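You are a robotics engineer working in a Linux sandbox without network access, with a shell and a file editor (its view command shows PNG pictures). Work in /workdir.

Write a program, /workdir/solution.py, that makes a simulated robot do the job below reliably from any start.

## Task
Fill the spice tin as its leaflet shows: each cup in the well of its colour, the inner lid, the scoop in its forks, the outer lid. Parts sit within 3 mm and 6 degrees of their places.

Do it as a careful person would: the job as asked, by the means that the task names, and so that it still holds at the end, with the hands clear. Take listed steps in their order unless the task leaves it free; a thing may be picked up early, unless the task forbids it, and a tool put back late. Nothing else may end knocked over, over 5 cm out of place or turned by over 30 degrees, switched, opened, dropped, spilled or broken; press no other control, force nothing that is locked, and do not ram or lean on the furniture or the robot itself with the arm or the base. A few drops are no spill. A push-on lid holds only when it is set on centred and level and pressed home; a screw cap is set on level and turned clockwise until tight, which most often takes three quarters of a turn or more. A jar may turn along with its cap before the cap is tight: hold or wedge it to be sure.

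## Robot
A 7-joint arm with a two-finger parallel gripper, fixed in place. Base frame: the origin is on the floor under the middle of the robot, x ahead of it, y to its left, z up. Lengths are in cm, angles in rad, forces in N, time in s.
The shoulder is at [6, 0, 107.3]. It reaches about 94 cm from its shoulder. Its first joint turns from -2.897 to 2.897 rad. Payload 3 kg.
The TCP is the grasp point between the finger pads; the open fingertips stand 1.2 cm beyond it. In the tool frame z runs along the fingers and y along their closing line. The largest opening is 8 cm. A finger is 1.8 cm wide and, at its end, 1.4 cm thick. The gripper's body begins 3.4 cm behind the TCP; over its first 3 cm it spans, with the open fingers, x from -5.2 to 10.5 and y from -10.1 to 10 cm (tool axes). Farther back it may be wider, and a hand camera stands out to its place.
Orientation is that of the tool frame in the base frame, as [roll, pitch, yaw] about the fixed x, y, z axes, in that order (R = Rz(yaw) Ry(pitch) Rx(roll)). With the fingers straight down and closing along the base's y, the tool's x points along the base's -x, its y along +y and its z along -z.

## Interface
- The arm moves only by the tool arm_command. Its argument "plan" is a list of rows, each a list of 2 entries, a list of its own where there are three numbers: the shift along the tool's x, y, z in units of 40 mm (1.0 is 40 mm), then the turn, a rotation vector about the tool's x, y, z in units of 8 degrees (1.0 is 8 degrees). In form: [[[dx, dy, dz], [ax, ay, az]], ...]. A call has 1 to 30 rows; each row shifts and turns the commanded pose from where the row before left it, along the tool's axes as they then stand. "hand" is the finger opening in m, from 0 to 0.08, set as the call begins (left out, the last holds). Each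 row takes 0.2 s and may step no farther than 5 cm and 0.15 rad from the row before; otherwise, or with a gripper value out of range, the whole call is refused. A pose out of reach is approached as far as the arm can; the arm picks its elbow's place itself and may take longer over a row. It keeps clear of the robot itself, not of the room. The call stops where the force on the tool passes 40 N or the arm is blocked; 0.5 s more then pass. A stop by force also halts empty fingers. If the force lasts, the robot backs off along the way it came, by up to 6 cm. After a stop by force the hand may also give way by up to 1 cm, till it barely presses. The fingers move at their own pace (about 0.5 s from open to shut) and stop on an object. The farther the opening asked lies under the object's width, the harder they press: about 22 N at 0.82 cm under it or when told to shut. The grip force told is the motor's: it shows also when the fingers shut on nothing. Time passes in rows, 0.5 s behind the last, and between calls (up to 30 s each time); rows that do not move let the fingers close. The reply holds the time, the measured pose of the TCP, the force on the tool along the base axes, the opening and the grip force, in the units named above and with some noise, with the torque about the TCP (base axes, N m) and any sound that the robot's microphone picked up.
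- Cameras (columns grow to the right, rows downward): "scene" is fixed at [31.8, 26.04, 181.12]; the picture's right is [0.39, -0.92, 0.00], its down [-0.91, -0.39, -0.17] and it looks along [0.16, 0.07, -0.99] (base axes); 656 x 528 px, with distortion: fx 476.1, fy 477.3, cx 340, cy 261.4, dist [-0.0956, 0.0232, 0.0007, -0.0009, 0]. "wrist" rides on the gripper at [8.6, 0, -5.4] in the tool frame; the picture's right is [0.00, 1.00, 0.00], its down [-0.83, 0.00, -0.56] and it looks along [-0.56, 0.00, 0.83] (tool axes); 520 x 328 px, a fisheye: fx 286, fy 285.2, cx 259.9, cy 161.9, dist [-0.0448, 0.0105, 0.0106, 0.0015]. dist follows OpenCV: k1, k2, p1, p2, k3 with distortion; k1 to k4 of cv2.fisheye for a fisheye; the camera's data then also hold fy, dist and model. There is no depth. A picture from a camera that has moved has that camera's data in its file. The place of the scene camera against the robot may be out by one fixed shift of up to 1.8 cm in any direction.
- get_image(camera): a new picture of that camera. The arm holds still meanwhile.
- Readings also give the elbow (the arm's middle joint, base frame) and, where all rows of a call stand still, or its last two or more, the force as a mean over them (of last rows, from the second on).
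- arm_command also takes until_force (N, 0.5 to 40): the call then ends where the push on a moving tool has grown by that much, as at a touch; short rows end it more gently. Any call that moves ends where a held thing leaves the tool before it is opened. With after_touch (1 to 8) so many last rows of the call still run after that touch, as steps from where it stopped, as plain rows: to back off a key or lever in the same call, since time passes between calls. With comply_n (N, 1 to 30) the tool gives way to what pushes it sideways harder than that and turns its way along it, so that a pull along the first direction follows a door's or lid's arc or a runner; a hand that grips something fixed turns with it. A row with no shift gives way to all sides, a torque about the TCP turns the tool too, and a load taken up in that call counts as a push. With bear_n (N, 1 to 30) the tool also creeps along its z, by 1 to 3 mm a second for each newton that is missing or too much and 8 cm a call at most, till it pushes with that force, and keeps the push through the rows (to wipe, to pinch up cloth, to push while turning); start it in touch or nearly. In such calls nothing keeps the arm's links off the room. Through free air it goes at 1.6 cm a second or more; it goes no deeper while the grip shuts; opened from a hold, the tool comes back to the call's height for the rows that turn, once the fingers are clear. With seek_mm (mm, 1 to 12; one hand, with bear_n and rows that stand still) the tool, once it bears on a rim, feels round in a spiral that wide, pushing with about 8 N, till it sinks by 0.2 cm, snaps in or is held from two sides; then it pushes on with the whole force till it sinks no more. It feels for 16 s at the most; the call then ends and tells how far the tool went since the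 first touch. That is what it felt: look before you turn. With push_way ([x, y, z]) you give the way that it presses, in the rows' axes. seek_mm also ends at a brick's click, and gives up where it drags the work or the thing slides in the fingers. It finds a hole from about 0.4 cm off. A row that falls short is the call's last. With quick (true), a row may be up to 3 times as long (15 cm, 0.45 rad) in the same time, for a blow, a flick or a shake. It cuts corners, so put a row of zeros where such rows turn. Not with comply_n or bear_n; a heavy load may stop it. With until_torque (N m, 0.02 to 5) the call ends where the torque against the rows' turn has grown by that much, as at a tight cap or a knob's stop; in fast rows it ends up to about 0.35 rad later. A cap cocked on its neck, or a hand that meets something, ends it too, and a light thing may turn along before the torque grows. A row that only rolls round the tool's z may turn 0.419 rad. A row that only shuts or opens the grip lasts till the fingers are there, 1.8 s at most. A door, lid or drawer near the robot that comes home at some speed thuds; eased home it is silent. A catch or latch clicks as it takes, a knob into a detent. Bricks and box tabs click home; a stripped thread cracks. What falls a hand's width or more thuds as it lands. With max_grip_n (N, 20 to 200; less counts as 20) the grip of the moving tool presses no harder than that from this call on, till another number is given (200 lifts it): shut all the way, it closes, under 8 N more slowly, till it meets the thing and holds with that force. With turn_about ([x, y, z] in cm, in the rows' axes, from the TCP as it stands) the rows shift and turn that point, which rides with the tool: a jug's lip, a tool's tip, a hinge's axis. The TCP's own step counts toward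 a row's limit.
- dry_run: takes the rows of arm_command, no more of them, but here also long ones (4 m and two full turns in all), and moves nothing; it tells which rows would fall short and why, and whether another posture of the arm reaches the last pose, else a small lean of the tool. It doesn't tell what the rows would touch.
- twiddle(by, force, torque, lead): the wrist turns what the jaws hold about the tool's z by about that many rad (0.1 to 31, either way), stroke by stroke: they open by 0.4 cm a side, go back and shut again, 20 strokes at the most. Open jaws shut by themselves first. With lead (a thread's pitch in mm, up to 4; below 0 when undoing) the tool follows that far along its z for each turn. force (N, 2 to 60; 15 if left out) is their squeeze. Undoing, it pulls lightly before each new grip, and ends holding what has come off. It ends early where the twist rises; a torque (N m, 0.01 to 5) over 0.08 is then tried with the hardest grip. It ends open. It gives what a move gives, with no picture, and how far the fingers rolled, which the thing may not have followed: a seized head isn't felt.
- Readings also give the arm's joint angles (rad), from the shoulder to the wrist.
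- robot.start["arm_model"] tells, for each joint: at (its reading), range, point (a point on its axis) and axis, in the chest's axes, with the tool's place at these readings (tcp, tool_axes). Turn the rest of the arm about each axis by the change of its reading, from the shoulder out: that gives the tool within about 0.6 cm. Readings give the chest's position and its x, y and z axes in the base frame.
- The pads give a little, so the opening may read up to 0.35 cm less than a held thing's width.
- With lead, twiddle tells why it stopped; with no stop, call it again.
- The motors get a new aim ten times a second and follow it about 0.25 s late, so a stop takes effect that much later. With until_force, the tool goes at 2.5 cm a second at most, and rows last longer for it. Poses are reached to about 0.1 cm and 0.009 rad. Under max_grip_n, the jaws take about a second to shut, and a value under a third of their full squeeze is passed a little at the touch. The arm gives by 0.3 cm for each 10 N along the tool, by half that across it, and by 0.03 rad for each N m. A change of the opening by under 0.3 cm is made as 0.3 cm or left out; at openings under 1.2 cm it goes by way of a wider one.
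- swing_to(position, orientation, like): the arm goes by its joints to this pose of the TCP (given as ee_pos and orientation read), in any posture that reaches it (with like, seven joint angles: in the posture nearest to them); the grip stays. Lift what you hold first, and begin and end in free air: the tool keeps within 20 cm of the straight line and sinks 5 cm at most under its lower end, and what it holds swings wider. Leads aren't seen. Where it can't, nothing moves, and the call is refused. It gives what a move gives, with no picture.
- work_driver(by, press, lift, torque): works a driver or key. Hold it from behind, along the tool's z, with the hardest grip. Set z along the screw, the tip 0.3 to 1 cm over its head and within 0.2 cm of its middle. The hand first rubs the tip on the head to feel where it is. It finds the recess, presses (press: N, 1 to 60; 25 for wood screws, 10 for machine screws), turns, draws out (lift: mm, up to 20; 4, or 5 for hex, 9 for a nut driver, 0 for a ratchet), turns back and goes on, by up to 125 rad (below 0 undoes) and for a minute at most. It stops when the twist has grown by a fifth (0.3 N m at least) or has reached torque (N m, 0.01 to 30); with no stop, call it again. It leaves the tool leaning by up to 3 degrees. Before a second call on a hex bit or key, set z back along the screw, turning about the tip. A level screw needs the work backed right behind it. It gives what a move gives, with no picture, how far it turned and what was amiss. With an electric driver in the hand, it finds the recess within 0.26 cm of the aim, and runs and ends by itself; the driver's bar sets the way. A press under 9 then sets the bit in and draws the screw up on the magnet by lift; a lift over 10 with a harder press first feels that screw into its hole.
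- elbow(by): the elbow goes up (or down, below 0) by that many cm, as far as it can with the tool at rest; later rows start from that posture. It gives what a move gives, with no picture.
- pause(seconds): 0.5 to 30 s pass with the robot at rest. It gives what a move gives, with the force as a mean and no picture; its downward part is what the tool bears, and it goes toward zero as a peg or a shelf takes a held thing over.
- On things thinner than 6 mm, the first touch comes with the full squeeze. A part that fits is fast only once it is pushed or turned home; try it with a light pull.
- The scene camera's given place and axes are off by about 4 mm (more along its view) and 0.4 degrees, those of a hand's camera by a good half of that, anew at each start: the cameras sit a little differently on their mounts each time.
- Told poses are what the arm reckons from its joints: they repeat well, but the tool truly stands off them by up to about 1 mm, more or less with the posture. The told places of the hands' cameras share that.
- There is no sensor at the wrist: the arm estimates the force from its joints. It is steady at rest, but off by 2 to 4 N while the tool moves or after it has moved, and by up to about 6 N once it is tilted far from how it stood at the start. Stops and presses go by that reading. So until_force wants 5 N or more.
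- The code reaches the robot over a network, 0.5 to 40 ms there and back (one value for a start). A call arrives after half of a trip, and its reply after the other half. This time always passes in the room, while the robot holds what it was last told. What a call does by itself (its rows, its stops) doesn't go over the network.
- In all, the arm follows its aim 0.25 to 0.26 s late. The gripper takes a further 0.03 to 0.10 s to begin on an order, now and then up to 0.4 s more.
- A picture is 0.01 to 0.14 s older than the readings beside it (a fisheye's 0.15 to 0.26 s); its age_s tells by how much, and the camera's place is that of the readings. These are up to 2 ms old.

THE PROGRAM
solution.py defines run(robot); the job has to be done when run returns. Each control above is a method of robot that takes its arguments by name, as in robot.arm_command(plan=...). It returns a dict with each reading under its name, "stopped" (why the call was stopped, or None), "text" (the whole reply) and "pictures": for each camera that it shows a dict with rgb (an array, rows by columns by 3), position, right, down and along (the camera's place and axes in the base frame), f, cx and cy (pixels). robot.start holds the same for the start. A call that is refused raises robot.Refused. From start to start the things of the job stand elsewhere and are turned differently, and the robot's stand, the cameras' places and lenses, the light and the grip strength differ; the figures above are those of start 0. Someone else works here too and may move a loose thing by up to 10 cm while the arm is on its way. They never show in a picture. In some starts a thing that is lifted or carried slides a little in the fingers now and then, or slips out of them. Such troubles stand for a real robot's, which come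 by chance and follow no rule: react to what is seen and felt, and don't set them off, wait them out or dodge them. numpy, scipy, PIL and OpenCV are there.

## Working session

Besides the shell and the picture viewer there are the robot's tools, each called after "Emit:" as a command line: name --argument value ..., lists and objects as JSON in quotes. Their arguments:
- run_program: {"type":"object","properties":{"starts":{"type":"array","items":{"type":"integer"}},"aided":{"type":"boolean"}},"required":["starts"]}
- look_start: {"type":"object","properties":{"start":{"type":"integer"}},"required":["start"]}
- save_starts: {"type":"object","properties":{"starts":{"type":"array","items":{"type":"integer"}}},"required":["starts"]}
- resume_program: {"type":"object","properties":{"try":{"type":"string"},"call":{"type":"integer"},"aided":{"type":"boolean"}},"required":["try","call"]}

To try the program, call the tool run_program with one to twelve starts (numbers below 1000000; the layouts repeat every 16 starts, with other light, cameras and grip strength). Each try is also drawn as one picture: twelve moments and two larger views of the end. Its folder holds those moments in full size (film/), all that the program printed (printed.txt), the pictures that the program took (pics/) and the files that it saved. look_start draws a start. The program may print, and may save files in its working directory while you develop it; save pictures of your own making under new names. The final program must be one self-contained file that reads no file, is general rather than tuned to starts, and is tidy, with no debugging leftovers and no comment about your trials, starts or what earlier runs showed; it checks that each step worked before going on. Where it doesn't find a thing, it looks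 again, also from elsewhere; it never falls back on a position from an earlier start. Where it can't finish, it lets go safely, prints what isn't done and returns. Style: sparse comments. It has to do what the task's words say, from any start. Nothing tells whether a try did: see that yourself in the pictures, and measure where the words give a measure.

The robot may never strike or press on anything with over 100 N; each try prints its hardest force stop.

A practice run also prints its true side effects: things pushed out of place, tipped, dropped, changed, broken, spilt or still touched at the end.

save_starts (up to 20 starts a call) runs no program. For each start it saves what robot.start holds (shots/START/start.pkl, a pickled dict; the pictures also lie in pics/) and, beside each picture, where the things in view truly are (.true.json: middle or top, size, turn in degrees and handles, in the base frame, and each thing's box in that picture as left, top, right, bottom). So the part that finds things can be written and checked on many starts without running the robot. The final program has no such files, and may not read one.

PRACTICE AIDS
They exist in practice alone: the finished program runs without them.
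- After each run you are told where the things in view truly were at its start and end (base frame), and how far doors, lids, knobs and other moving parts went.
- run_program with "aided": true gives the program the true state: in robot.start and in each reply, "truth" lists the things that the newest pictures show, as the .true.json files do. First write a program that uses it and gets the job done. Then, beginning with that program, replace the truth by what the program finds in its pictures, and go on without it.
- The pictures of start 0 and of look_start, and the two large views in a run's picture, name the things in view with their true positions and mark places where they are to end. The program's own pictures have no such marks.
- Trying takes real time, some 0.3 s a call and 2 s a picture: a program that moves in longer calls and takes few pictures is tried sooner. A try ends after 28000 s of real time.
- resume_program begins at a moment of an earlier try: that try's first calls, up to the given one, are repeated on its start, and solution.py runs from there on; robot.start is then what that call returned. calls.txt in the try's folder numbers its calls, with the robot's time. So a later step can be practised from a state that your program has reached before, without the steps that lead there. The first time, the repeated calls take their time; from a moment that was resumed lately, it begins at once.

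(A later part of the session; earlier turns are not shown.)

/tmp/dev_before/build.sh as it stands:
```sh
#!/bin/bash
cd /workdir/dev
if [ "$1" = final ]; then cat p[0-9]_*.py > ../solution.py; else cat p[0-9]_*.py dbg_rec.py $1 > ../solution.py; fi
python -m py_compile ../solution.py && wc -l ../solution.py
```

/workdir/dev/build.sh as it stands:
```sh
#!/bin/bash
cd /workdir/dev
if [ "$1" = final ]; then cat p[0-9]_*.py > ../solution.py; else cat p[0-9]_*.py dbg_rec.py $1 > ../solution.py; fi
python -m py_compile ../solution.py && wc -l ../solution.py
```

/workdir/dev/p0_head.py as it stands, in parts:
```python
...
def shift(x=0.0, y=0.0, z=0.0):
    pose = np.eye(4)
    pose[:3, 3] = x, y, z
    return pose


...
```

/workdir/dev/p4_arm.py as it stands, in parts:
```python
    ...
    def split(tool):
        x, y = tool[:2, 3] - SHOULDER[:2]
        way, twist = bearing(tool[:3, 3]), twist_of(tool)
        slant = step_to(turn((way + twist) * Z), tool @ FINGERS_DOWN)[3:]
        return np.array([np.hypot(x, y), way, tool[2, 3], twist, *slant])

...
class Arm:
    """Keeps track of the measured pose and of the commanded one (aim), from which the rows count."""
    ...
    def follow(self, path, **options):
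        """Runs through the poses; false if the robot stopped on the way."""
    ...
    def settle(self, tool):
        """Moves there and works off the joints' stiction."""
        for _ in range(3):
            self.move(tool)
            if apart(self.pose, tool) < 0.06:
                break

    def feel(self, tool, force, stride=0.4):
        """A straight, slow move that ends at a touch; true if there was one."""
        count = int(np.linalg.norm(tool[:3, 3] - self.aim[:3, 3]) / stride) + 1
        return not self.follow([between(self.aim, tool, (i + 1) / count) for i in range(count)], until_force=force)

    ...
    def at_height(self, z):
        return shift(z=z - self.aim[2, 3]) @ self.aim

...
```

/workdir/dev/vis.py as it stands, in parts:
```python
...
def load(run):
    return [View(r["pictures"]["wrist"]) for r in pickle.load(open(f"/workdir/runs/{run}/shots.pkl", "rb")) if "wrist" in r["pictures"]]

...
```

View /tmp/m202.png

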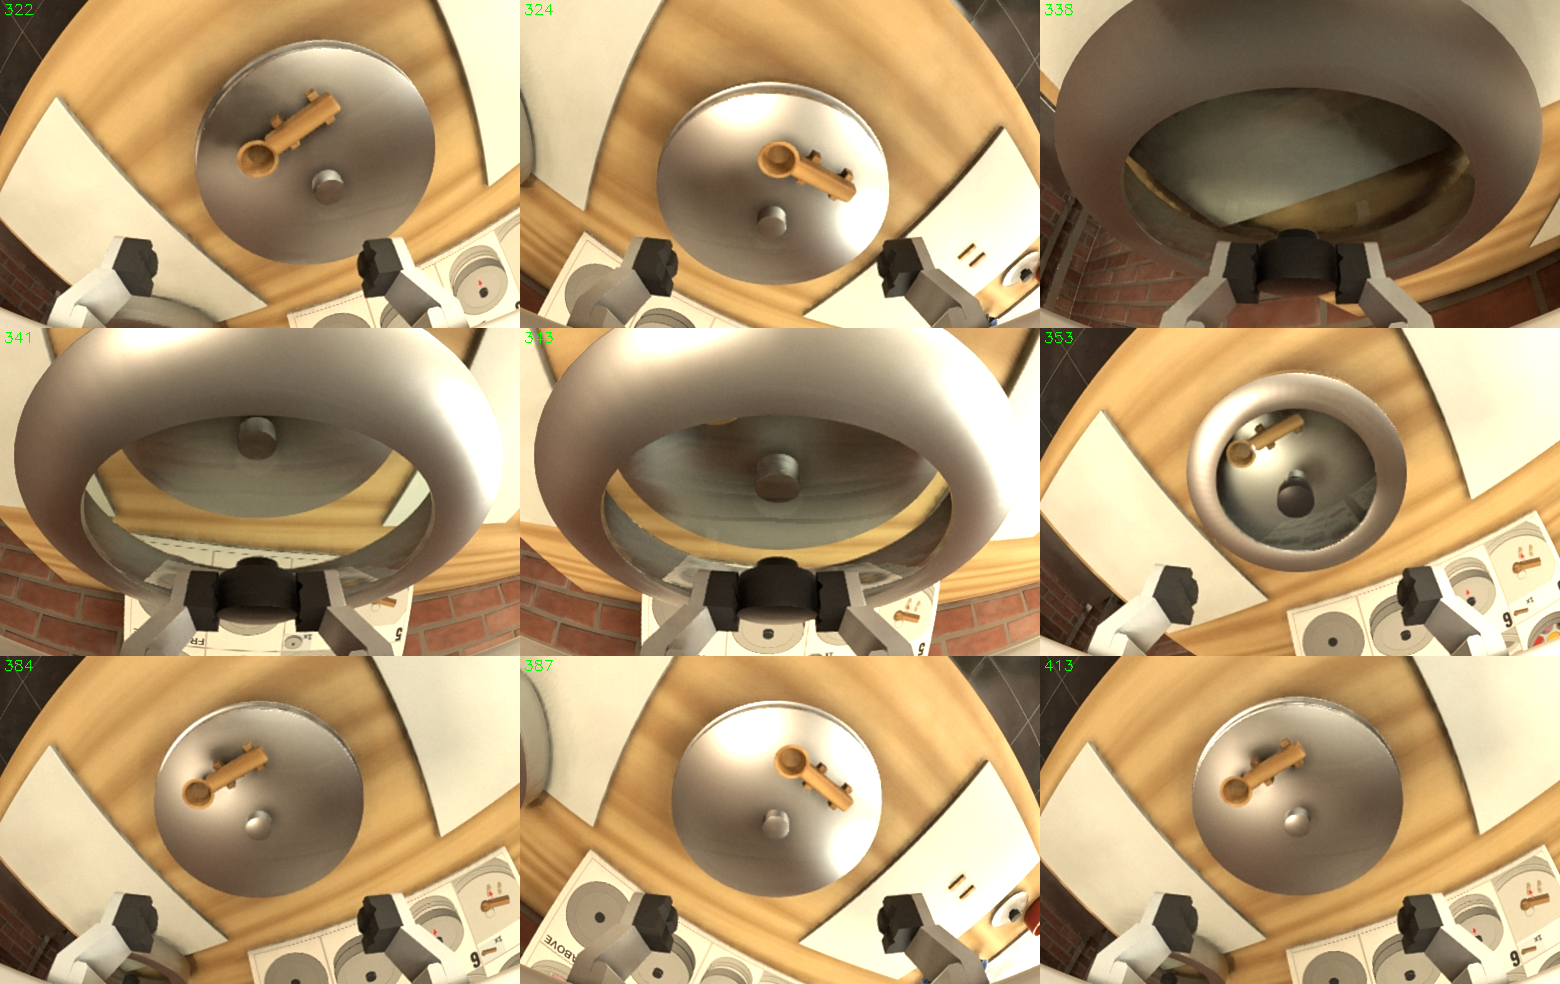

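```bash
cd /workdir && cat > solution.py <<'E'
def run(robot):
    s=robot.start
    print({k:s.get(k) for k in ("ee_pos","orientation","ft_force","ft_torque","finger_gap","stopped")})
    r=robot.get_image(camera="wrist")
    for t in r.get("truth",[]):
        if 'board' not in t['name'] and 'leaflet' not in t['name']: print(t['name'],t['centre'],t['yaw'],t['tilt'])
E
```

```text
(no output)
```

Emit:
resume_program --try "045_start202" --call 304 --aided true

```text
start 202: the program ran to its end; ended at 607 s after 1 calls; force stops 0; side effects: dabba lid is still touched; picture: runs/047_start202/film.png
truly, at the start (base frame, cm): round spice tin middle [48.4, 45.5, 76.4], turned -41.0 degrees; turmeric cup middle [59.7, 37.0, 76.3], turned -127.0 degrees; chilli cup middle [14.6, 52.3, 76.3], turned -74.0 degrees; cardamom cup middle [70.2, 23.5, 76.6], turned -32.0 degrees; salt cup middle [22.0, 49.0, 76.6], turned 55.0 degrees; cumin cup middle [47.5, 19.0, 76.3], turned -96.0 degrees; mustard seed cup middle [32.4, 49.1, 76.2], turned -159.0 degrees; rose petal cup middle [54.7, 31.7, 76.3], turned 31.0 degrees; inner lid middle [33.2, 70.0, 76.0], turned -45.0 degrees; wooden spice scoop middle [25.3, 61.7, 75.9], turned -45.0 degrees; outer lid middle [81.4, 31.6, 77.6], turned 46.0 degrees; spice board middle [27.9, 64.7, 74.7], turned -45.0 degrees
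truly, at the end (base frame, cm): round spice tin middle [48.5, 45.5, 76.4], turned -41.0 degrees; inner lid middle [48.4, 45.5, 79.4], turned -41.0 degrees; wooden spice scoop middle [45.3, 42.0, 79.8], turned -41.0 degrees; outer lid middle [48.5, 45.5, 82.6], turned 79.0 degrees; spice board middle [67.5, 25.1, 74.4], turned -45.0 degrees; spice board middle [27.9, 64.7, 74.7], turned -45.0 degrees; spice tin leaflet middle [68.1, 71.6, 87.3], turned -53.0 degrees
{'ee_pos': [48.46, 45.43, 85.25], 'orientation': [-3.141, 0.284, -2.295], 'ft_force': [-1.6, -1.2, -1.0], 'ft_torque': [0.11, -0.13, 0.21], 'finger_gap': 2.77, 'stopped': None}
round spice tin [48.5, 45.5, 76.4] -41.0 0
turmeric cup [48.5, 45.6, 76.2] -35.0 0
chilli cup [52.8, 41.7, 76.2] 19.0 0
cardamom cup [54.0, 47.4, 76.2] -37.0 0
salt cup [49.6, 51.2, 76.2] 65.0 0
cumin cup [44.1, 49.3, 76.2] 179.0 0
mustard seed cup [43.0, 43.6, 76.2] 82.0 0
rose petal cup [47.4, 39.8, 76.2] 154.0 0
inner lid [48.4, 45.5, 79.4] -41.0 0
wooden spice scoop [45.3, 42.0, 79.8] -41.0 0
outer lid [48.5, 45.5, 82.6] 79.0 0
```

Emit:
resume_program --try "045_start202" --call 306 --aided true

```text
start 202: the program ran to its end; ended at 614 s after 1 calls; force stops 0; side effects: dabba lid is still touched; picture: runs/048_start202/film.png
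truly, at the start (base frame, cm): round spice tin middle [48.4, 45.5, 76.4], turned -41.0 degrees; turmeric cup middle [59.7, 37.0, 76.3], turned -127.0 degrees; chilli cup middle [14.6, 52.3, 76.3], turned -74.0 degrees; cardamom cup middle [70.2, 23.5, 76.6], turned -32.0 degrees; salt cup middle [22.0, 49.0, 76.6], turned 55.0 degrees; cumin cup middle [47.5, 19.0, 76.3], turned -96.0 degrees; mustard seed cup middle [32.4, 49.1, 76.2], turned -159.0 degrees; rose petal cup middle [54.7, 31.7, 76.3], turned 31.0 degrees; inner lid middle [33.2, 70.0, 76.0], turned -45.0 degrees; wooden spice scoop middle [25.3, 61.7, 75.9], turned -45.0 degrees; outer lid middle [81.4, 31.6, 77.6], turned 46.0 degrees; spice board middle [27.9, 64.7, 74.7], turned -45.0 degrees
truly, at the end (base frame, cm): round spice tin middle [48.6, 45.5, 76.4], turned -45.0 degrees; inner lid middle [48.7, 45.5, 79.4], turned -46.0 degrees; wooden spice scoop middle [45.3, 42.2, 79.9], turned -47.0 degrees; outer lid middle [48.5, 45.5, 80.5], turned 68.0 degrees; spice board middle [67.5, 25.1, 74.4], turned -45.0 degrees; spice board middle [27.9, 64.7, 74.7], turned -45.0 degrees; spice tin leaflet middle [68.1, 71.6, 87.3], turned -53.0 degrees
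{'ee_pos': [48.58, 45.49, 82.88], 'orientation': [-3.141, 0.293, -2.295], 'ft_force': [2.0, -2.4, 1.1], 'ft_torque': [0.17, -0.25, 0.26], 'finger_gap': 2.77, 'stopped': "stopped in row 10: the force on the tool changed by as much as was asked; the commanded pose now lies on the row's line, as far along as the tool got"}
round spice tin [48.6, 45.5, 76.4] -45.0 0
inner lid [48.7, 45.5, 79.4] -46.0 0
wooden spice scoop [45.3, 42.2, 79.9] -47.0 0
outer lid [48.5, 45.5, 80.5] 68.0 0
```

Emit:
resume_program --try "045_start202" --call 311 --aided true

```text
start 202: the program ran to its end; ended at 622 s after 1 calls; force stops 0; side effects: none; picture: runs/049_start202/film.png
truly, at the start (base frame, cm): round spice tin middle [48.4, 45.5, 76.4], turned -41.0 degrees; turmeric cup middle [59.7, 37.0, 76.3], turned -127.0 degrees; chilli cup middle [14.6, 52.3, 76.3], turned -74.0 degrees; cardamom cup middle [70.2, 23.5, 76.6], turned -32.0 degrees; salt cup middle [22.0, 49.0, 76.6], turned 55.0 degrees; cumin cup middle [47.5, 19.0, 76.3], turned -96.0 degrees; mustard seed cup middle [32.4, 49.1, 76.2], turned -159.0 degrees; rose petal cup middle [54.7, 31.7, 76.3], turned 31.0 degrees; inner lid middle [33.2, 70.0, 76.0], turned -45.0 degrees; wooden spice scoop middle [25.3, 61.7, 75.9], turned -45.0 degrees; outer lid middle [81.4, 31.6, 77.6], turned 46.0 degrees; spice board middle [27.9, 64.7, 74.7], turned -45.0 degrees
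truly, at the end (base frame, cm): round spice tin middle [48.6, 45.5, 76.4], turned -45.0 degrees; inner lid middle [48.7, 45.5, 79.4], turned -46.0 degrees; wooden spice scoop middle [45.3, 42.2, 79.9], turned -47.0 degrees; outer lid middle [48.5, 45.5, 80.5], turned 68.0 degrees; spice board middle [27.9, 64.7, 74.7], turned -45.0 degrees; spice board middle [67.5, 25.1, 74.4], turned -45.0 degrees; spice tin leaflet middle [68.1, 71.6, 87.3], turned -53.0 degrees
{'ee_pos': [45.71, 45.15, 95.44], 'orientation': [-3.138, -0.105, -2.929], 'ft_force': [-0.6, 1.4, -0.4], 'ft_torque': [0.03, -0.04, 0.25], 'finger_gap': 7.98, 'stopped': None}
round spice tin [48.6, 45.5, 76.4] -45.0 0
inner lid [48.7, 45.5, 79.4] -46.0 0
wooden spice scoop [45.3, 42.2, 79.9] -47.0 0
outer lid [48.5, 45.5, 80.5] 68.0 0
```

Emit:
resume_program --try "045_start201" --call 326 --aided true

```text
start 201: the program ran to its end; ended at 629 s after 1 calls; force stops 0; side effects: dabba lid is still touched; picture: runs/050_start201/film.png
truly, at the start (base frame, cm): round spice tin middle [52.0, 31.4, 76.4], turned -136.0 degrees; turmeric cup middle [65.8, 20.9, 76.6], turned 163.0 degrees; chilli cup middle [24.1, 44.7, 76.3], turned 21.0 degrees; cardamom cup middle [77.1, 5.4, 76.6], turned 148.0 degrees; salt cup middle [24.7, 57.0, 76.6], turned 35.0 degrees; cumin cup middle [72.9, 35.8, 76.3], turned -47.0 degrees; mustard seed cup middle [30.2, 37.2, 76.2], turned 3.0 degrees; rose petal cup middle [68.2, 12.2, 76.6], turned -126.0 degrees; inner lid middle [42.7, 62.4, 76.0], turned -48.0 degrees; wooden spice scoop middle [34.3, 54.5, 75.9], turned -48.0 degrees; outer lid middle [88.0, 23.4, 77.6], turned 123.0 degrees; spice board middle [37.1, 57.4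, 74.7], turned -48.0 degrees; tiffin lid middle [16.4, 65.6, 75.4], turned 135.0 degrees
truly, at the end (base frame, cm): round spice tin middle [52.0, 31.4, 76.4], turned -136.0 degrees; inner lid middle [52.1, 31.4, 79.4], turned -136.0 degrees; wooden spice scoop middle [48.9, 34.9, 79.8], turned -136.0 degrees; outer lid middle [52.0, 31.5, 82.6], turned 137.0 degrees; spice board middle [74.6, 18.0, 74.4], turned -45.0 degrees; spice board middle [37.1, 57.4, 74.7], turned -48.0 degrees; spice tin leaflet middle [75.4, 64.8, 87.3], turned -44.0 degrees
{'ee_pos': [51.77, 31.35, 85.23], 'orientation': [3.14, 0.417, -2.634], 'ft_force': [-1.2, -2.4, -1.1], 'ft_torque': [0.03, -0.32, 0.06], 'finger_gap': 2.76, 'stopped': None}
round spice tin [52.0, 31.4, 76.4] -136.0 0
turmeric cup [52.1, 31.4, 76.2] 178.0 0
chilli cup [48.0, 27.4, 76.2] 27.0 0
cardamom cup [53.6, 25.8, 76.2] -118.0 0
cumin cup [56.2, 35.4, 76.2] -18.0 0
mustard seed cup [50.6, 37.0, 76.2] 39.0 0
rose petal cup [46.5, 33.0, 76.2] -159.0 0
inner lid [52.1, 31.4, 79.4] -136.0 0
wooden spice scoop [48.9, 34.9, 79.8] -136.0 0
outer lid [52.0, 31.5, 82.6] 137.0 0
```

Emit:
resume_program --try "045_start201" --call 333 --aided true

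```text
start 201: the program ran to its end; ended at 644 s after 1 calls; force stops 0; side effects: none; picture: runs/051_start201/film.png
truly, at the start (base frame, cm): round spice tin middle [52.0, 31.4, 76.4], turned -136.0 degrees; turmeric cup middle [65.8, 20.9, 76.6], turned 163.0 degrees; chilli cup middle [24.1, 44.7, 76.3], turned 21.0 degrees; cardamom cup middle [77.1, 5.4, 76.6], turned 148.0 degrees; salt cup middle [24.7, 57.0, 76.6], turned 35.0 degrees; cumin cup middle [72.9, 35.8, 76.3], turned -47.0 degrees; mustard seed cup middle [30.2, 37.2, 76.2], turned 3.0 degrees; rose petal cup middle [68.2, 12.2, 76.6], turned -126.0 degrees; inner lid middle [42.7, 62.4, 76.0], turned -48.0 degrees; wooden spice scoop middle [34.3, 54.5, 75.9], turned -48.0 degrees; outer lid middle [88.0, 23.4, 77.6], turned 123.0 degrees; spice board middle [37.1, 57.4, 74.7], turned -48.0 degrees; tiffin lid middle [16.4, 65.6, 75.4], turned 135.0 degrees
truly, at the end (base frame, cm): round spice tin middle [51.9, 31.3, 76.4], turned -137.0 degrees; inner lid middle [51.8, 31.3, 79.5], turned -138.0 degrees; wooden spice scoop middle [48.8, 35.0, 79.9], turned -139.0 degrees; outer lid middle [51.9, 31.4, 80.5], turned 129.0 degrees; spice board middle [37.1, 57.4, 74.7], turned -48.0 degrees; spice board middle [74.6, 18.0, 74.4], turned -45.0 degrees; spice tin leaflet middle [75.4, 64.8, 87.3], turned -44.0 degrees
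{'ee_pos': [49.02, 31.49, 95.48], 'orientation': [-3.138, -0.101, 3.133], 'ft_force': [-1.2, -1.6, 1.2], 'ft_torque': [0.24, -0.1, -0.19], 'finger_gap': 8.01, 'stopped': None}
round spice tin [51.9, 31.3, 76.4] -137.0 0
inner lid [51.8, 31.3, 79.5] -138.0 1
wooden spice scoop [48.8, 35.0, 79.9] -139.0 1
outer lid [51.9, 31.4, 80.5] 129.0 0
```

```bash
cd /workdir/dev && cat > x_lid.py <<'E'


def run(robot):
    np.set_printoptions(precision=2, suppress=True, linewidth=220)
    last = {}
    class R:
        start = robot.start; Refused = robot.Refused
        def arm_command(self, **k):
            r = robot.arm_command(**k); last.update(r); return r
    arm = Arm(R())
    robot.get_image(camera="wrist")
    def say(tag):
        T = {t["name"]: t for t in last["truth"]}
        print(tag, arm.pose[:3, 3], np.array(last["ft_force"]), "|", " | ".join(f"{T[n]['centre']} {T[n]['yaw']:.0f} t{T[n]['tilt']}" for n in ("round spice tin", "inner lid", "wooden spice scoop", "outer lid") if n in T))
    top = arm.pose
    for k in range(9):
        touched = arm.feel(shift(z=-0.29) @ arm.aim, 6, stride=0.15); say(f"d{k}")
        if touched: break
    for k in range(3):
        arm.follow([arm.aim] * 5); say("rest")
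    for off in [(0, 0), (0.1, 0), (0.2, 0), (-0.1, 0), (-0.2, 0), (0, 0.2), (0, -0.2)]:
        arm.feel(arm.at_height(top[2, 3]), 15); say("up")
        arm.settle(shift(*off) @ top)
        arm.feel(shift(z=-3.1) @ arm.aim, 6, stride=0.15); say(f"down{off}")
E
cat p[0-4]_*.py x_lid.py > ../solution.py
```

```text
(no output)
```

Emit:
resume_program --try "045_start202" --call 304 --aided true

```text
start 202: the program ran to its end; ended at 671 s after 35 calls; force stops 0; side effects: dabba lid is still touched; picture: runs/052_start202/film.png
truly, at the start (base frame, cm): round spice tin middle [48.4, 45.5, 76.4], turned -41.0 degrees; turmeric cup middle [59.7, 37.0, 76.3], turned -127.0 degrees; chilli cup middle [14.6, 52.3, 76.3], turned -74.0 degrees; cardamom cup middle [70.2, 23.5, 76.6], turned -32.0 degrees; salt cup middle [22.0, 49.0, 76.6], turned 55.0 degrees; cumin cup middle [47.5, 19.0, 76.3], turned -96.0 degrees; mustard seed cup middle [32.4, 49.1, 76.2], turned -159.0 degrees; rose petal cup middle [54.7, 31.7, 76.3], turned 31.0 degrees; inner lid middle [33.2, 70.0, 76.0], turned -45.0 degrees; wooden spice scoop middle [25.3, 61.7, 75.9], turned -45.0 degrees; outer lid middle [81.4, 31.6, 77.6], turned 46.0 degrees; spice board middle [27.9, 64.7, 74.7], turned -45.0 degrees
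truly, at the end (base frame, cm): round spice tin middle [48.5, 45.6, 76.4], turned -41.0 degrees; inner lid middle [48.6, 45.5, 79.4], turned -40.0 degrees; wooden spice scoop middle [45.7, 41.8, 79.8], turned -40.0 degrees; outer lid middle [48.6, 45.5, 80.5], turned 75.0 degrees; spice board middle [67.5, 25.1, 74.4], turned -45.0 degrees; spice board middle [27.9, 64.7, 74.7], turned -45.0 degrees; spice tin leaflet middle [68.1, 71.6, 87.3], turned -53.0 degrees
5] 79 t0
rest [48.41 45.45 83.12] [-1.7 -0.7 -2.5] | [48.5, 45.6, 76.4] -41 t0 | [48.5, 45.6, 79.4] -40 t0 | [45.6, 41.9, 79.8] -40 t0 | [48.6, 45.7, 80.8] 74 t2
rest [48.43 45.47 83.15] [-1.9 -0.8 -2.5] | [48.5, 45.6, 76.4] -41 t0 | [48.5, 45.6, 79.4] -40 t0 | [45.6, 41.9, 79.8] -40 t0 | [48.6, 45.7, 80.8] 74 t2
up [48.42 45.49 85.26] [-0.3 -1.8 -3.2] | [48.5, 45.6, 76.4] -41 t0 | [48.5, 45.6, 79.4] -40 t0 | [45.6, 41.9, 79.8] -40 t0 | [48.6, 45.7, 82.9] 74 t2
down(0, 0) [48.45 45.41 83.09] [-0.4 -2.5 -2.1] | [48.5, 45.6, 76.4] -41 t0 | [48.5, 45.6, 79.4] -40 t0 | [45.6, 41.9, 79.8] -40 t0 | [48.6, 45.6, 80.7] 74 t1
up [48.49 45.41 85.28] [-0.6 -0.5 -1.9] | [48.5, 45.6, 76.4] -41 t0 | [48.5, 45.6, 79.4] -40 t0 | [45.6, 41.9, 79.8] -40 t0 | [48.7, 45.7, 82.9] 74 t1
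down(0.1, 0) [48.55 45.44 83.23] [-0.2 -0.6 -0.1] | [48.5, 45.6, 76.4] -41 t0 | [48.5, 45.6, 79.4] -40 t0 | [45.7, 41.9, 79.8] -40 t0 | [48.7, 45.6, 80.9] 74 t2
up [48.62 45.45 85.17] [-1.2 -2.5 -3.6] | [48.5, 45.6, 76.4] -41 t0 | [48.6, 45.6, 79.4] -40 t0 | [45.7, 41.9, 79.8] -40 t0 | [48.7, 45.7, 82.8] 74 t2
down(0.2, 0) [48.65 45.44 83.68] [-3.6 -0.5 -2.3] | [48.5, 45.6, 76.4] -41 t0 | [48.6, 45.6, 79.4] -40 t0 | [45.8, 41.9, 79.8] -40 t0 | [48.8, 45.6, 81.3] 74 t3
up [48.65 45.4  85.17] [-1.6  1.  -2.6] | [48.5, 45.6, 76.4] -41 t0 | [48.6, 45.6, 79.4] -40 t0 | [45.8, 41.9, 79.8] -40 t0 | [48.8, 45.6, 82.8] 74 t2
down(-0.1, 0) [48.43 45.39 82.87] [-0.1 -1.3 -1.5] | [48.5, 45.6, 76.4] -41 t0 | [48.5, 45.6, 79.4] -40 t0 | [45.7, 41.9, 79.8] -40 t0 | [48.6, 45.6, 80.5] 74 t0
up [48.39 45.4  85.2 ] [-0.1 -0.6 -2.2] | [48.5, 45.6, 76.4] -41 t0 | [48.5, 45.6, 79.4] -40 t0 | [45.7, 41.9, 79.8] -40 t0 | [48.6, 45.6, 82.8] 74 t0
down(-0.2, 0) [48.25 45.45 82.89] [-2.9 -2.4  0.7] | [48.5, 45.6, 76.4] -41 t0 | [48.5, 45.6, 79.4] -40 t0 | [45.6, 41.9, 79.8] -40 t0 | [48.5, 45.7, 80.5] 75 t0
up [48.27 45.44 85.25] [-1.3 -2.1 -2. ] | [48.5, 45.6, 76.4] -41 t0 | [48.5, 45.6, 79.4] -40 t0 | [45.6, 41.9, 79.8] -40 t0 | [48.5, 45.7, 82.9] 75 t0
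down(0, 0.2) [48.44 45.59 83.21] [-1.7 -1.1 -2.5] | [48.5, 45.6, 76.4] -41 t0 | [48.5, 45.7, 79.4] -40 t0 | [45.6, 42.0, 79.8] -40 t0 | [48.6, 45.8, 80.8] 75 t2
up [48.48 45.65 85.27] [-2.  -1.5 -4.5] | [48.5, 45.6, 76.4] -41 t0 | [48.5, 45.7, 79.4] -40 t0 | [45.6, 42.0, 79.8] -40 t0 | [48.6, 45.8, 82.9] 75 t2
down(0, -0.2) [48.44 45.3  82.89] [-1.7 -1.5 -1.3] | [48.5, 45.6, 76.4] -41 t0 | [48.6, 45.5, 79.4] -40 t0 | [45.7, 41.8, 79.8] -40 t0 | [48.6, 45.5, 80.5] 75 t0
```

```bash
cd /workdir && head -11 runs/052_start202/printed.txt; cd dev; cat > t78.py <<'E'
import pickle,glob,numpy as np
np.set_printoptions(precision=2,suppress=True,linewidth=200)
N=("round spice tin","inner lid","wooden spice scoop","outer lid")
def rel(T):
    a=np.radians(T['inner lid']['yaw']); d=np.subtract(T[N[2]]['centre'],T['inner lid']['centre'])[:2]
    return np.array([d@[np.cos(a),np.sin(a)],d@[-np.sin(a),np.cos(a)]+4.7])
for f in sorted(glob.glob('/workdir/runs/*/lite.pkl')):
    log=pickle.load(open(f,'rb')); T={}
    for i,(n,kw,r) in enumerate(log):
        P=dict(T)
        for t in r.get('truth',[]): T[t['name']]=t
        if all(k in P for k in N) and kw.get('until_force')==6 and P['outer lid']['centre'][2]>82 and np.linalg.norm(np.subtract(T['outer lid']['centre'],T[N[0]]['centre'])[:2])<1:
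            print(f.split('/')[-2],i,'dyaw',[int(T[k]['yaw']-P[k]['yaw']) for k in N],'off',np.subtract(P['outer lid']['centre'],P[N[0]]['centre'])[:2],'t',P['outer lid']['tilt'],'inner off',np.subtract(P['inner lid']['centre'],P[N[0]]['centre'])[:2],'z',T['outer lid']['centre'][2],'scoop',rel(P),rel(T),'rel yaw',(P['outer lid']['yaw']-P[N[0]]['yaw'])%360,'hand',round((P['outer lid']['yaw']-np.degrees(r['orientation'][2]))%360),round((T['outer lid']['yaw']-np.degrees(r['orientation'][2]))%360),'gf',r['finger_force'])
E
python t78.py
```

```text
d0 [48.47 45.43 84.96] [-0.7 -2.5 -0.4] | [48.5, 45.5, 76.4] -41 t0 | [48.4, 45.5, 79.4] -41 t0 | [45.3, 42.0, 79.8] -41 t0 | [48.6, 45.5, 82.3] 79 t0
d1 [48.45 45.44 84.67] [-1.7 -0.9 -0.6] | [48.5, 45.5, 76.4] -41 t0 | [48.4, 45.5, 79.4] -41 t0 | [45.3, 42.0, 79.8] -41 t0 | [48.6, 45.6, 82.0] 79 t0
d2 [48.37 45.46 84.37] [ 0.1 -1.  -1.1] | [48.5, 45.5, 76.4] -41 t0 | [48.4, 45.5, 79.4] -41 t0 | [45.3, 42.0, 79.8] -41 t0 | [48.5, 45.6, 81.7] 79 t0
d3 [48.38 45.47 84.05] [-1.4 -1.1 -1.9] | [48.5, 45.5, 76.4] -41 t0 | [48.4, 45.5, 79.4] -41 t0 | [45.3, 42.0, 79.8] -41 t0 | [48.5, 45.6, 81.4] 79 t0
d4 [48.39 45.46 83.81] [-1.9 -2.4 -1.9] | [48.5, 45.5, 76.4] -41 t0 | [48.4, 45.5, 79.4] -41 t0 | [45.3, 42.0, 79.8] -41 t0 | [48.5, 45.6, 81.1] 79 t0
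d5 [48.41 45.46 83.53] [-1.2 -1.4 -1.6] | [48.5, 45.5, 76.4] -41 t0 | [48.4, 45.5, 79.4] -41 t0 | [45.3, 42.0, 79.8] -41 t0 | [48.5, 45.6, 80.8] 79 t0
d6 [48.41 45.49 83.22] [-1.1 -2.8 -0.7] | [48.5, 45.5, 76.4] -41 t0 | [48.4, 45.5, 79.4] -41 t0 | [45.3, 42.0, 79.8] -41 t0 | [48.5, 45.6, 80.6] 79 t0
d7 [48.42 45.46 83.17] [-1.4 -3.5  1.7] | [48.5, 45.5, 76.4] -41 t0 | [48.4, 45.5, 79.4] -41 t0 | [45.3, 42.0, 79.8] -41 t0 | [48.5, 45.6, 80.5] 79 t0
rest [48.42 45.46 83.17] [-1.5 -3.6  1.8] | [48.5, 45.5, 76.4] -41 t0 | [48.4, 45.5, 79.4] -41 t0 | [45.3, 42.0, 79.8] -41 t0 | [48.5, 45.6, 80.5] 79 t0
rest [48.41 45.45 83.12] [-1.7 -0.7 -2.5] | [48.5, 45.6, 76.4] -41 t0 | [48.5, 45.6, 79.4] -40 t0 | [45.6, 41.9, 79.8] -40 t0 | [48.6, 45.7, 80.8] 74 t2
rest [48.43 45.47 83.15] [-1.9 -0.8 -2.5] | [48.5, 45.6, 76.4] -41 t0 | [48.5, 45.6, 79.4] -40 t0 | [45.6, 41.9, 79.8] -40 t0 | [48.6, 45.7, 80.8] 74 t2
022_start32 320 dyaw [0, 0, 0, -1] off [0.2 0. ] t 0 inner off [0.1 0. ] z 80.5 scoop [-0.21  0.03] [-0.14 -0.05] rel yaw 285.0 hand 120 119 gf 21.7
022_start33 339 dyaw [0, 0, 0, 0] off [0.  0.1] t 0 inner off [0.1 0.1] z 80.5 scoop [-0.06 -0.11] [-0.06 -0.11] rel yaw 30.0 hand 121 121 gf 24.8
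022_start34 377 dyaw [0, 0, 0, 0] off [0.  0.1] t 0 inner off [-0.1  0.1] z 80.5 scoop [-0.08 -0.03] [-0.08 -0.03] rel yaw 239.0 hand 120 120 gf 27.1
022_start35 387 dyaw [0, 0, 0, 1] off [0.2 0. ] t 0 inner off [0.1 0. ] z 80.5 scoop [-0.15 -0.04] [-0.15 -0.04] rel yaw 22.0 hand 23 24 gf 30.3
022_start37 460 dyaw [0, 0, 0, -1] off [0.1 0. ] t 0 inner off [0.1 0. ] z 80.5 scoop [-0.11 -0.04] [-0.11 -0.04] rel yaw 314.0 hand 121 120 gf 38.9
022_start39 334 dyaw [0, 0, 0, 0] off [0. 0.] t 0 inner off [0.1 0.1] z 80.5 scoop [-0.14  0.03] [-0.14  0.03] rel yaw 26.0 hand 116 116 gf 36.3
023_start35 181 dyaw [0, 0, 0, 0] off [0.  0.1] t 0 inner off [0.  0.1] z 80.5 scoop [0.12 0.03] [0.12 0.03] rel yaw 23.0 hand 22 22 gf 29.7
023_start36 158 dyaw [0, 0, 0, 0] off [0.1 0.1] t 0 inner off [0. 0.] z 80.6 scoop [-0.01 -0.04] [-0.15 -0.04] rel yaw 138.0 hand 229 229 gf 28.9
023_start38 180 dyaw [0, 0, 0, 0] off [0. 0.] t 1 inner off [0.1 0. ] z 80.5 scoop [-0.17  0.1 ] [-0.17  0.1 ] rel yaw 283.0 hand 117 117 gf 27.0
023_start40 216 dyaw [0, 0, 0, 0] off [0.2 0. ] t 0 inner off [0.1 0. ] z 80.5 scoop [-0.12  0.09] [-0.12  0.09] rel yaw 221.0 hand 115 115 gf 30.9
024_start40 314 dyaw [0, 0, 0, 0] off [0. 0.] t 0 inner off [-0.1  0. ] z 80.5 scoop [-0.16  0.02] [-0.16  0.02] rel yaw 235.0 hand 115 115 gf 30.0
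024_start41 302 dyaw [0, 0, 0, 0] off [0.3 0.1] t 0 inner off [0.2 0.1] z 80.5 scoop [0.01 0.1 ] [0.01 0.1 ] rel yaw 273.0 hand 288 288 gf 23.9
024_start42 305 dyaw [0, 4, 5, -9] off [-0.1  0.1] t 1 inner off [-0.1  0. ] z 80.5 scoop [-0.11  0.1 ] [ 0.25 -0.12] rel yaw 120.0 hand 211 202 gf 43.6
024_start43 339 dyaw [0, 0, 0, 0] off [-0.1  0. ] t 0 inner off [-0.1  0. ] z 80.5 scoop [-0.08  0.04] [-0.08  0.04] rel yaw 44.0 hand 120 120 gf 28.8
024_start45 325 dyaw [0, 0, 0, 0] off [0. 0.] t 0 inner off [ 0.1 -0.1] z 80.5 scoop [ 0.   -0.06] [ 0.   -0.06] rel yaw 30.0 hand 301 301 gf 38.9
024_start46 316 dyaw [0, 0, 0, -1] off [0.1 0.1] t 0 inner off [0. 0.] z 80.6 scoop [-0.12  0.03] [-0.19 -0.05] rel yaw 119.0 hand 118 117 gf 23.3
024_start47 351 dyaw [0, 0, 0, 0] off [0. 0.] t 0 inner off [0. 0.] z 80.5 scoop [-0.09  0.03] [-0.09  0.03] rel yaw 29.0 hand 194 194 gf 33.2
027_start38 143 dyaw [0, 0, 0, 0] off [0. 0.] t 1 inner off [0.1 0. ] z 80.5 scoop [0.41 0.06] [0.41 0.06] rel yaw 282.0 hand 117 117 gf 27.2
027_start42 157 dyaw [0, 0, 0, -1] off [-0.1  0. ] t 0 inner off [0. 0.] z 80.5 scoop [0.47 0.02] [0.47 0.02] rel yaw 121.0 hand 211 210 gf 42.7
028_start38 123 dyaw [0, 0, 0, 0] off [0. 0.] t 0 inner off [0.1 0. ] z 80.5 scoop [0.49 0.07] [0.49 0.07] rel yaw 282.0 hand 117 117 gf 26.9
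028_start38 245 dyaw [0, 0, 0, 0] off [0. 0.] t 1 inner off [0. 0.] z 80.5 scoop [ 0.17 -0.04] [ 0.17 -0.04] rel yaw 283.0 hand 119 119 gf 27.2
028_start42 124 dyaw [0, 0, 0, 0] off [ 0.  -0.1] t 0 inner off [0. 0.] z 80.5 scoop [0.47 0.02] [0.47 0.02] rel yaw 120.0 hand 210 210 gf 43.0
028_start42 314 dyaw [0, 0, 0, 0] off [0. 0.] t 0 inner off [0. 0.] z 80.5 scoop [-0.04  0.02] [-0.04  0.02] rel yaw 123.0 hand 214 214 gf 42.9
028_start44 164 dyaw [0, 0, 0, 0] off [0.1 0.1] t 1 inner off [0. 0.] z 80.6 scoop [ 0.47 -0.02] [ 0.47 -0.02] rel yaw 133.0 hand 118 118 gf 30.7
028_start44 313 dyaw [0, 0, 0, -1] off [0.2 0.1] t 0 inner off [0.1 0.1] z 80.6 scoop [-0.07  0.02] [-0.07  0.02] rel yaw 137.0 hand 121 120 gf 30.8
029_start48 318 dyaw [0, 0, 0, 0] off [0. 0.] t 0 inner off [0.1 0. ] z 80.5 scoop [-0.07  0.01] [-0.07  0.01] rel yaw 285.0 hand 120 120 gf 25.9
029_start49 329 dyaw [0, 0, 0, -1] off [-0.1  0.1] t 0 inner off [-0.1  0.1] z 80.6 scoop [-0.07 -0.04] [-0.14  0.03] rel yaw 30.0 hand 120 119 gf 43.9
029_start50 325 dyaw [0, 0, 0, 0] off [0.1 0.1] t 0 inner off [0.  0.1] z 80.5 scoop [ 0.12 -0.05] [ 0.12 -0.05] rel yaw 239.0 hand 119 119 gf 28.9
029_start51 359 dyaw [0, 0, 0, 1] off [-0.1  0. ] t 0 inner off [-0.1  0.1] z 80.5 scoop [-0.09 -0.04] [-0.09 -0.04] rel yaw 22.0 hand 22 23 gf 42.3
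029_start52 303 dyaw [0, 0, 0, 0] off [0.  0.1] t 0 inner off [0. 0.] z 80.5 scoop [-0.08  0.03] [-0.08  0.03] rel yaw 138.0 hand 228 228 gf 27.0
029_start54 308 dyaw [0, 0, 0, 0] off [0.1 0. ] t 0 inner off [0.1 0. ] z 80.5 scoop [-0.01 -0.13] [-0.01 -0.13] rel yaw 282.0 hand 117 117 gf 20.9
032_start55 301 dyaw [0, 0, 0, 0] off [0. 0.] t 0 inner off [-0.1  0. ] z 80.5 scoop [-0.14  0.03] [-0.14  0.03] rel yaw 26.0 hand 116 116 gf 24.8
032_start56 341 dyaw [0, 0, 0, 0] off [0.1 0. ] t 0 inner off [-0.1  0. ] z 80.6 scoop [-0.08 -0.1 ] [-0.06 -0.01] rel yaw 235.0 hand 116 116 gf 23.8
032_start57 304 dyaw [0, 0, 0, 0] off [ 0.1 -0.2] t 0 inner off [ 0.  -0.1] z 80.5 scoop [-0.06  0.03] [-0.06  0.03] rel yaw 273.0 hand 288 288 gf 24.8
032_start58 338 dyaw [0, 0, 0, -1] off [0.  0.1] t 1 inner off [0.  0.1] z 80.5 scoop [-0.12  0.03] [-0.12  0.03] rel yaw 121.0 hand 211 210 gf 22.1
032_start59 323 dyaw [0, 0, 0, 0] off [0. 0.] t 0 inner off [ 0.  -0.1] z 80.5 scoop [-0.08 -0.02] [-0.08 -0.02] rel yaw 44.0 hand 120 120 gf 21.8
032_start60 324 dyaw [0, 0, 0, 0] off [0.1 0.1] t 0 inner off [0.1 0.1] z 80.5 scoop [-0.17  0.05] [-0.17  0.05] rel yaw 134.0 hand 120 120 gf 33.8
032_start61 310 dyaw [0, 0, 0, 0] off [0.  0.1] t 0 inner off [0. 0.] z 80.5 scoop [ 0.   -0.06] [ 0.   -0.06] rel yaw 30.0 hand 300 300 gf 23.6
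032_start62 315 dyaw [0, 0, 0, 0] off [0.2 0. ] t 0 inner off [0.1 0. ] z 80.6 scoop [-0.26  0.02] [-0.26  0.02] rel yaw 120.0 hand 119 119 gf 44.0
033_start32 164 dyaw [0, 0, -1, 0] off [0.1 0.1] t 0 inner off [0.1 0.1] z 80.5 scoop [ 0.13 -0.02] [ 0.13 -0.02] rel yaw 295.0 hand 128 128 gf 22.2
033_start33 262 dyaw [0, 1, 0, -1] off [0.1 0. ] t 0 inner off [0. 0.] z 80.5 scoop [0.08 0.03] [-0.    0.03] rel yaw 28.0 hand 118 117 gf 25.1
033_start34 192 dyaw [0, 0, 0, 0] off [0.1 0. ] t 1 inner off [0. 0.] z 80.5 scoop [-0.06 -0.04] [ 0.04 -0.05] rel yaw 247.0 hand 128 128 gf 26.6
033_start37 174 dyaw [0, 0, 0, 0] off [0.2 0. ] t 0 inner off [0.1 0. ] z 80.5 scoop [ 0.09 -0.  ] [ 0.09 -0.  ] rel yaw 332.0 hand 152 152 gf 38.7
041_start63 405 dyaw [0, 0, 0, 0] off [-0.1  0.2] t 0 inner off [-0.1  0.1] z 80.5 scoop [-0.09  0.03] [-0.09  0.03] rel yaw 30.0 hand 195 195 gf 36.0
041_start64 312 dyaw [0, 0, 0, 0] off [0. 0.] t 0 inner off [0.1 0. ] z 80.5 scoop [-0.   -0.06] [-0.   -0.06] rel yaw 284.0 hand 120 120 gf 41.4
041_start65 310 dyaw [0, 0, 0, 0] off [-0.1  0.1] t 0 inner off [-0.1  0.1] z 80.5 scoop [-0.14  0.03] [-0.14  0.03] rel yaw 14.0 hand 105 105 gf 44.3
041_start66 306 dyaw [0, 0, 0, 0] off [0.1 0.1] t 0 inner off [0.1 0. ] z 80.6 scoop [-0.06 -0.04] [ 0.04 -0.05] rel yaw 239.0 hand 120 120 gf 27.7
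041_start67 331 dyaw [0, 0, 0, 0] off [0.1 0. ] t 1 inner off [0.1 0. ] z 80.5 scoop [-0.04  0.02] [-0.04  0.02] rel yaw 24.0 hand 23 23 gf 22.3
041_start68 364 dyaw [0, 0, 0, -1] off [0.1 0. ] t 0 inner off [ 0.1 -0.1] z 80.5 scoop [-0.08  0.03] [-0.08  0.03] rel yaw 140.0 hand 229 228 gf 31.1
041_start69 311 dyaw [0, 0, 0, 0] off [0.2 0.1] t 0 inner off [0.  0.2] z 80.6 scoop [ 0.03 -0.08] [ 0.03 -0.08] rel yaw 300.0 hand 121 121 gf 25.9
041_start70 374 dyaw [0, 0, 0, 0] off [0. 0.] t 0 inner off [0.  0.1] z 80.5 scoop [-0.05  0.  ] [-0.05  0.  ] rel yaw 281.0 hand 117 117 gf 24.5
043_start70 355 dyaw [0, 0, 0, 0] off [0.1 0. ] t 0 inner off [0.1 0. ] z 80.5 scoop [0.04 0.  ] [0.04 0.  ] rel yaw 281.0 hand 116 116 gf 23.8
043_start71 324 dyaw [0, 0, 0, 0] off [0.  0.1] t 0 inner off [0.  0.1] z 80.5 scoop [-0.07 -0.04] [-0.07 -0.04] rel yaw 26.0 hand 116 116 gf 35.7
043_start72 369 dyaw [0, 0, 0, 0] off [0. 0.] t 0 inner off [-0.1  0. ] z 80.5 scoop [-0.05 -0.03] [-0.05 -0.03] rel yaw 221.0 hand 115 115 gf 28.0
043_start73 1287 dyaw [0, 0, 0, 0] off [-0.1  0.1] t 0 inner off [0. 0.] z 80.5 scoop [-0.21 -0.04] [-0.21 -0.04] rel yaw 272.0 hand 288 288 gf 31.4
043_start74 334 dyaw [0, 0, 0, 0] off [0.  0.2] t 0 inner off [0.1 0.1] z 80.7 scoop [-0.05  0.09] [-0.05  0.09] rel yaw 121.0 hand 211 211 gf 35.2
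043_start75 328 dyaw [0, 0, 0, 0] off [ 0.1 -0.1] t 0 inner off [0.1 0. ] z 80.5 scoop [-0.17  0.04] [-0.17  0.04] rel yaw 45.0 hand 120 120 gf 38.2
043_start76 329 dyaw [0, 0, 0, 0] off [0.1 0. ] t 0 inner off [0. 0.] z 80.6 scoop [-0.11 -0.05] [-0.11 -0.05] rel yaw 134.0 hand 119 119 gf 30.4
043_start77 317 dyaw [0, 0, 0, 0] off [0.2 0. ] t 0 inner off [0.1 0. ] z 80.7 scoop [-0.01  0.08] [-0.01  0.08] rel yaw 29.0 hand 300 300 gf 42.6
043_start78 410 dyaw [0, 0, 0, 0] off [0.1 0. ] t 0 inner off [0. 0.] z 80.5 scoop [-0.12  0.03] [-0.12  0.03] rel yaw 117.0 hand 117 117 gf 31.7
043_start83 352 dyaw [0, 0, 0, 0] off [0. 0.] t 0 inner off [0.  0.1] z 80.5 scoop [-0.09 -0.04] [-0.09 -0.04] rel yaw 22.0 hand 23 23 gf 40.3
044_start79 343 dyaw [0, 0, 0, 0] off [-0.1  0. ] t 0 inner off [0.  0.1] z 80.5 scoop [-0.08  0.01] [-0.08  0.01] rel yaw 30.0 hand 194 194 gf 30.1
044_start80 309 dyaw [0, 0, 0, 0] off [0.1 0.1] t 0 inner off [0.1 0.1] z 80.5 scoop [-0.06 -0.05] [-0.06 -0.05] rel yaw 283.0 hand 119 119 gf 27.1
044_start81 332 dyaw [0, 0, 0, 0] off [-0.2  0. ] t 0 inner off [-0.1  0.1] z 80.5 scoop [-0.07 -0.04] [-0.07 -0.04] rel yaw 30.0 hand 120 120 gf 39.0
044_start82 326 dyaw [0, 0, 0, -1] off [0.2 0.1] t 0 inner off [0.1 0.1] z 80.7 scoop [-0.07 -0.14] [-0.07 -0.14] rel yaw 239.0 hand 120 119 gf 22.3
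044_start84 315 dyaw [0, 0, 0, 0] off [0. 0.] t 0 inner off [0. 0.] z 80.5 scoop [-0.15 -0.04] [-0.08 -0.11] rel yaw 138.0 hand 228 228 gf 41.5
046_start201 307 dyaw [0, 0, 0, -1] off [0. 0.] t 0 inner off [0. 0.] z 80.5 scoop [-0.13  0.1 ] [-0.13  0.1 ] rel yaw 273.0 hand 288 287 gf 44.1
046_start202 325 dyaw [0, 0, 0, 0] off [0.  0.2] t 0 inner off [0. 0.] z 80.5 scoop [-0.11  0.1 ] [-0.04  0.02] rel yaw 120.0 hand 210 210 gf 31.5
046_start206 319 dyaw [0, 0, 0, 0] off [0.2 0.1] t 0 inner off [0.1 0.1] z 80.6 scoop [-0.06  0.03] [-0.06  0.03] rel yaw 119.0 hand 118 118 gf 36.7
```

```bash
cd /workdir/dev && ./build.sh && rm -f ../runs/04[1-4]*/log.pkl
```

```text
1410 ../solution.py
```

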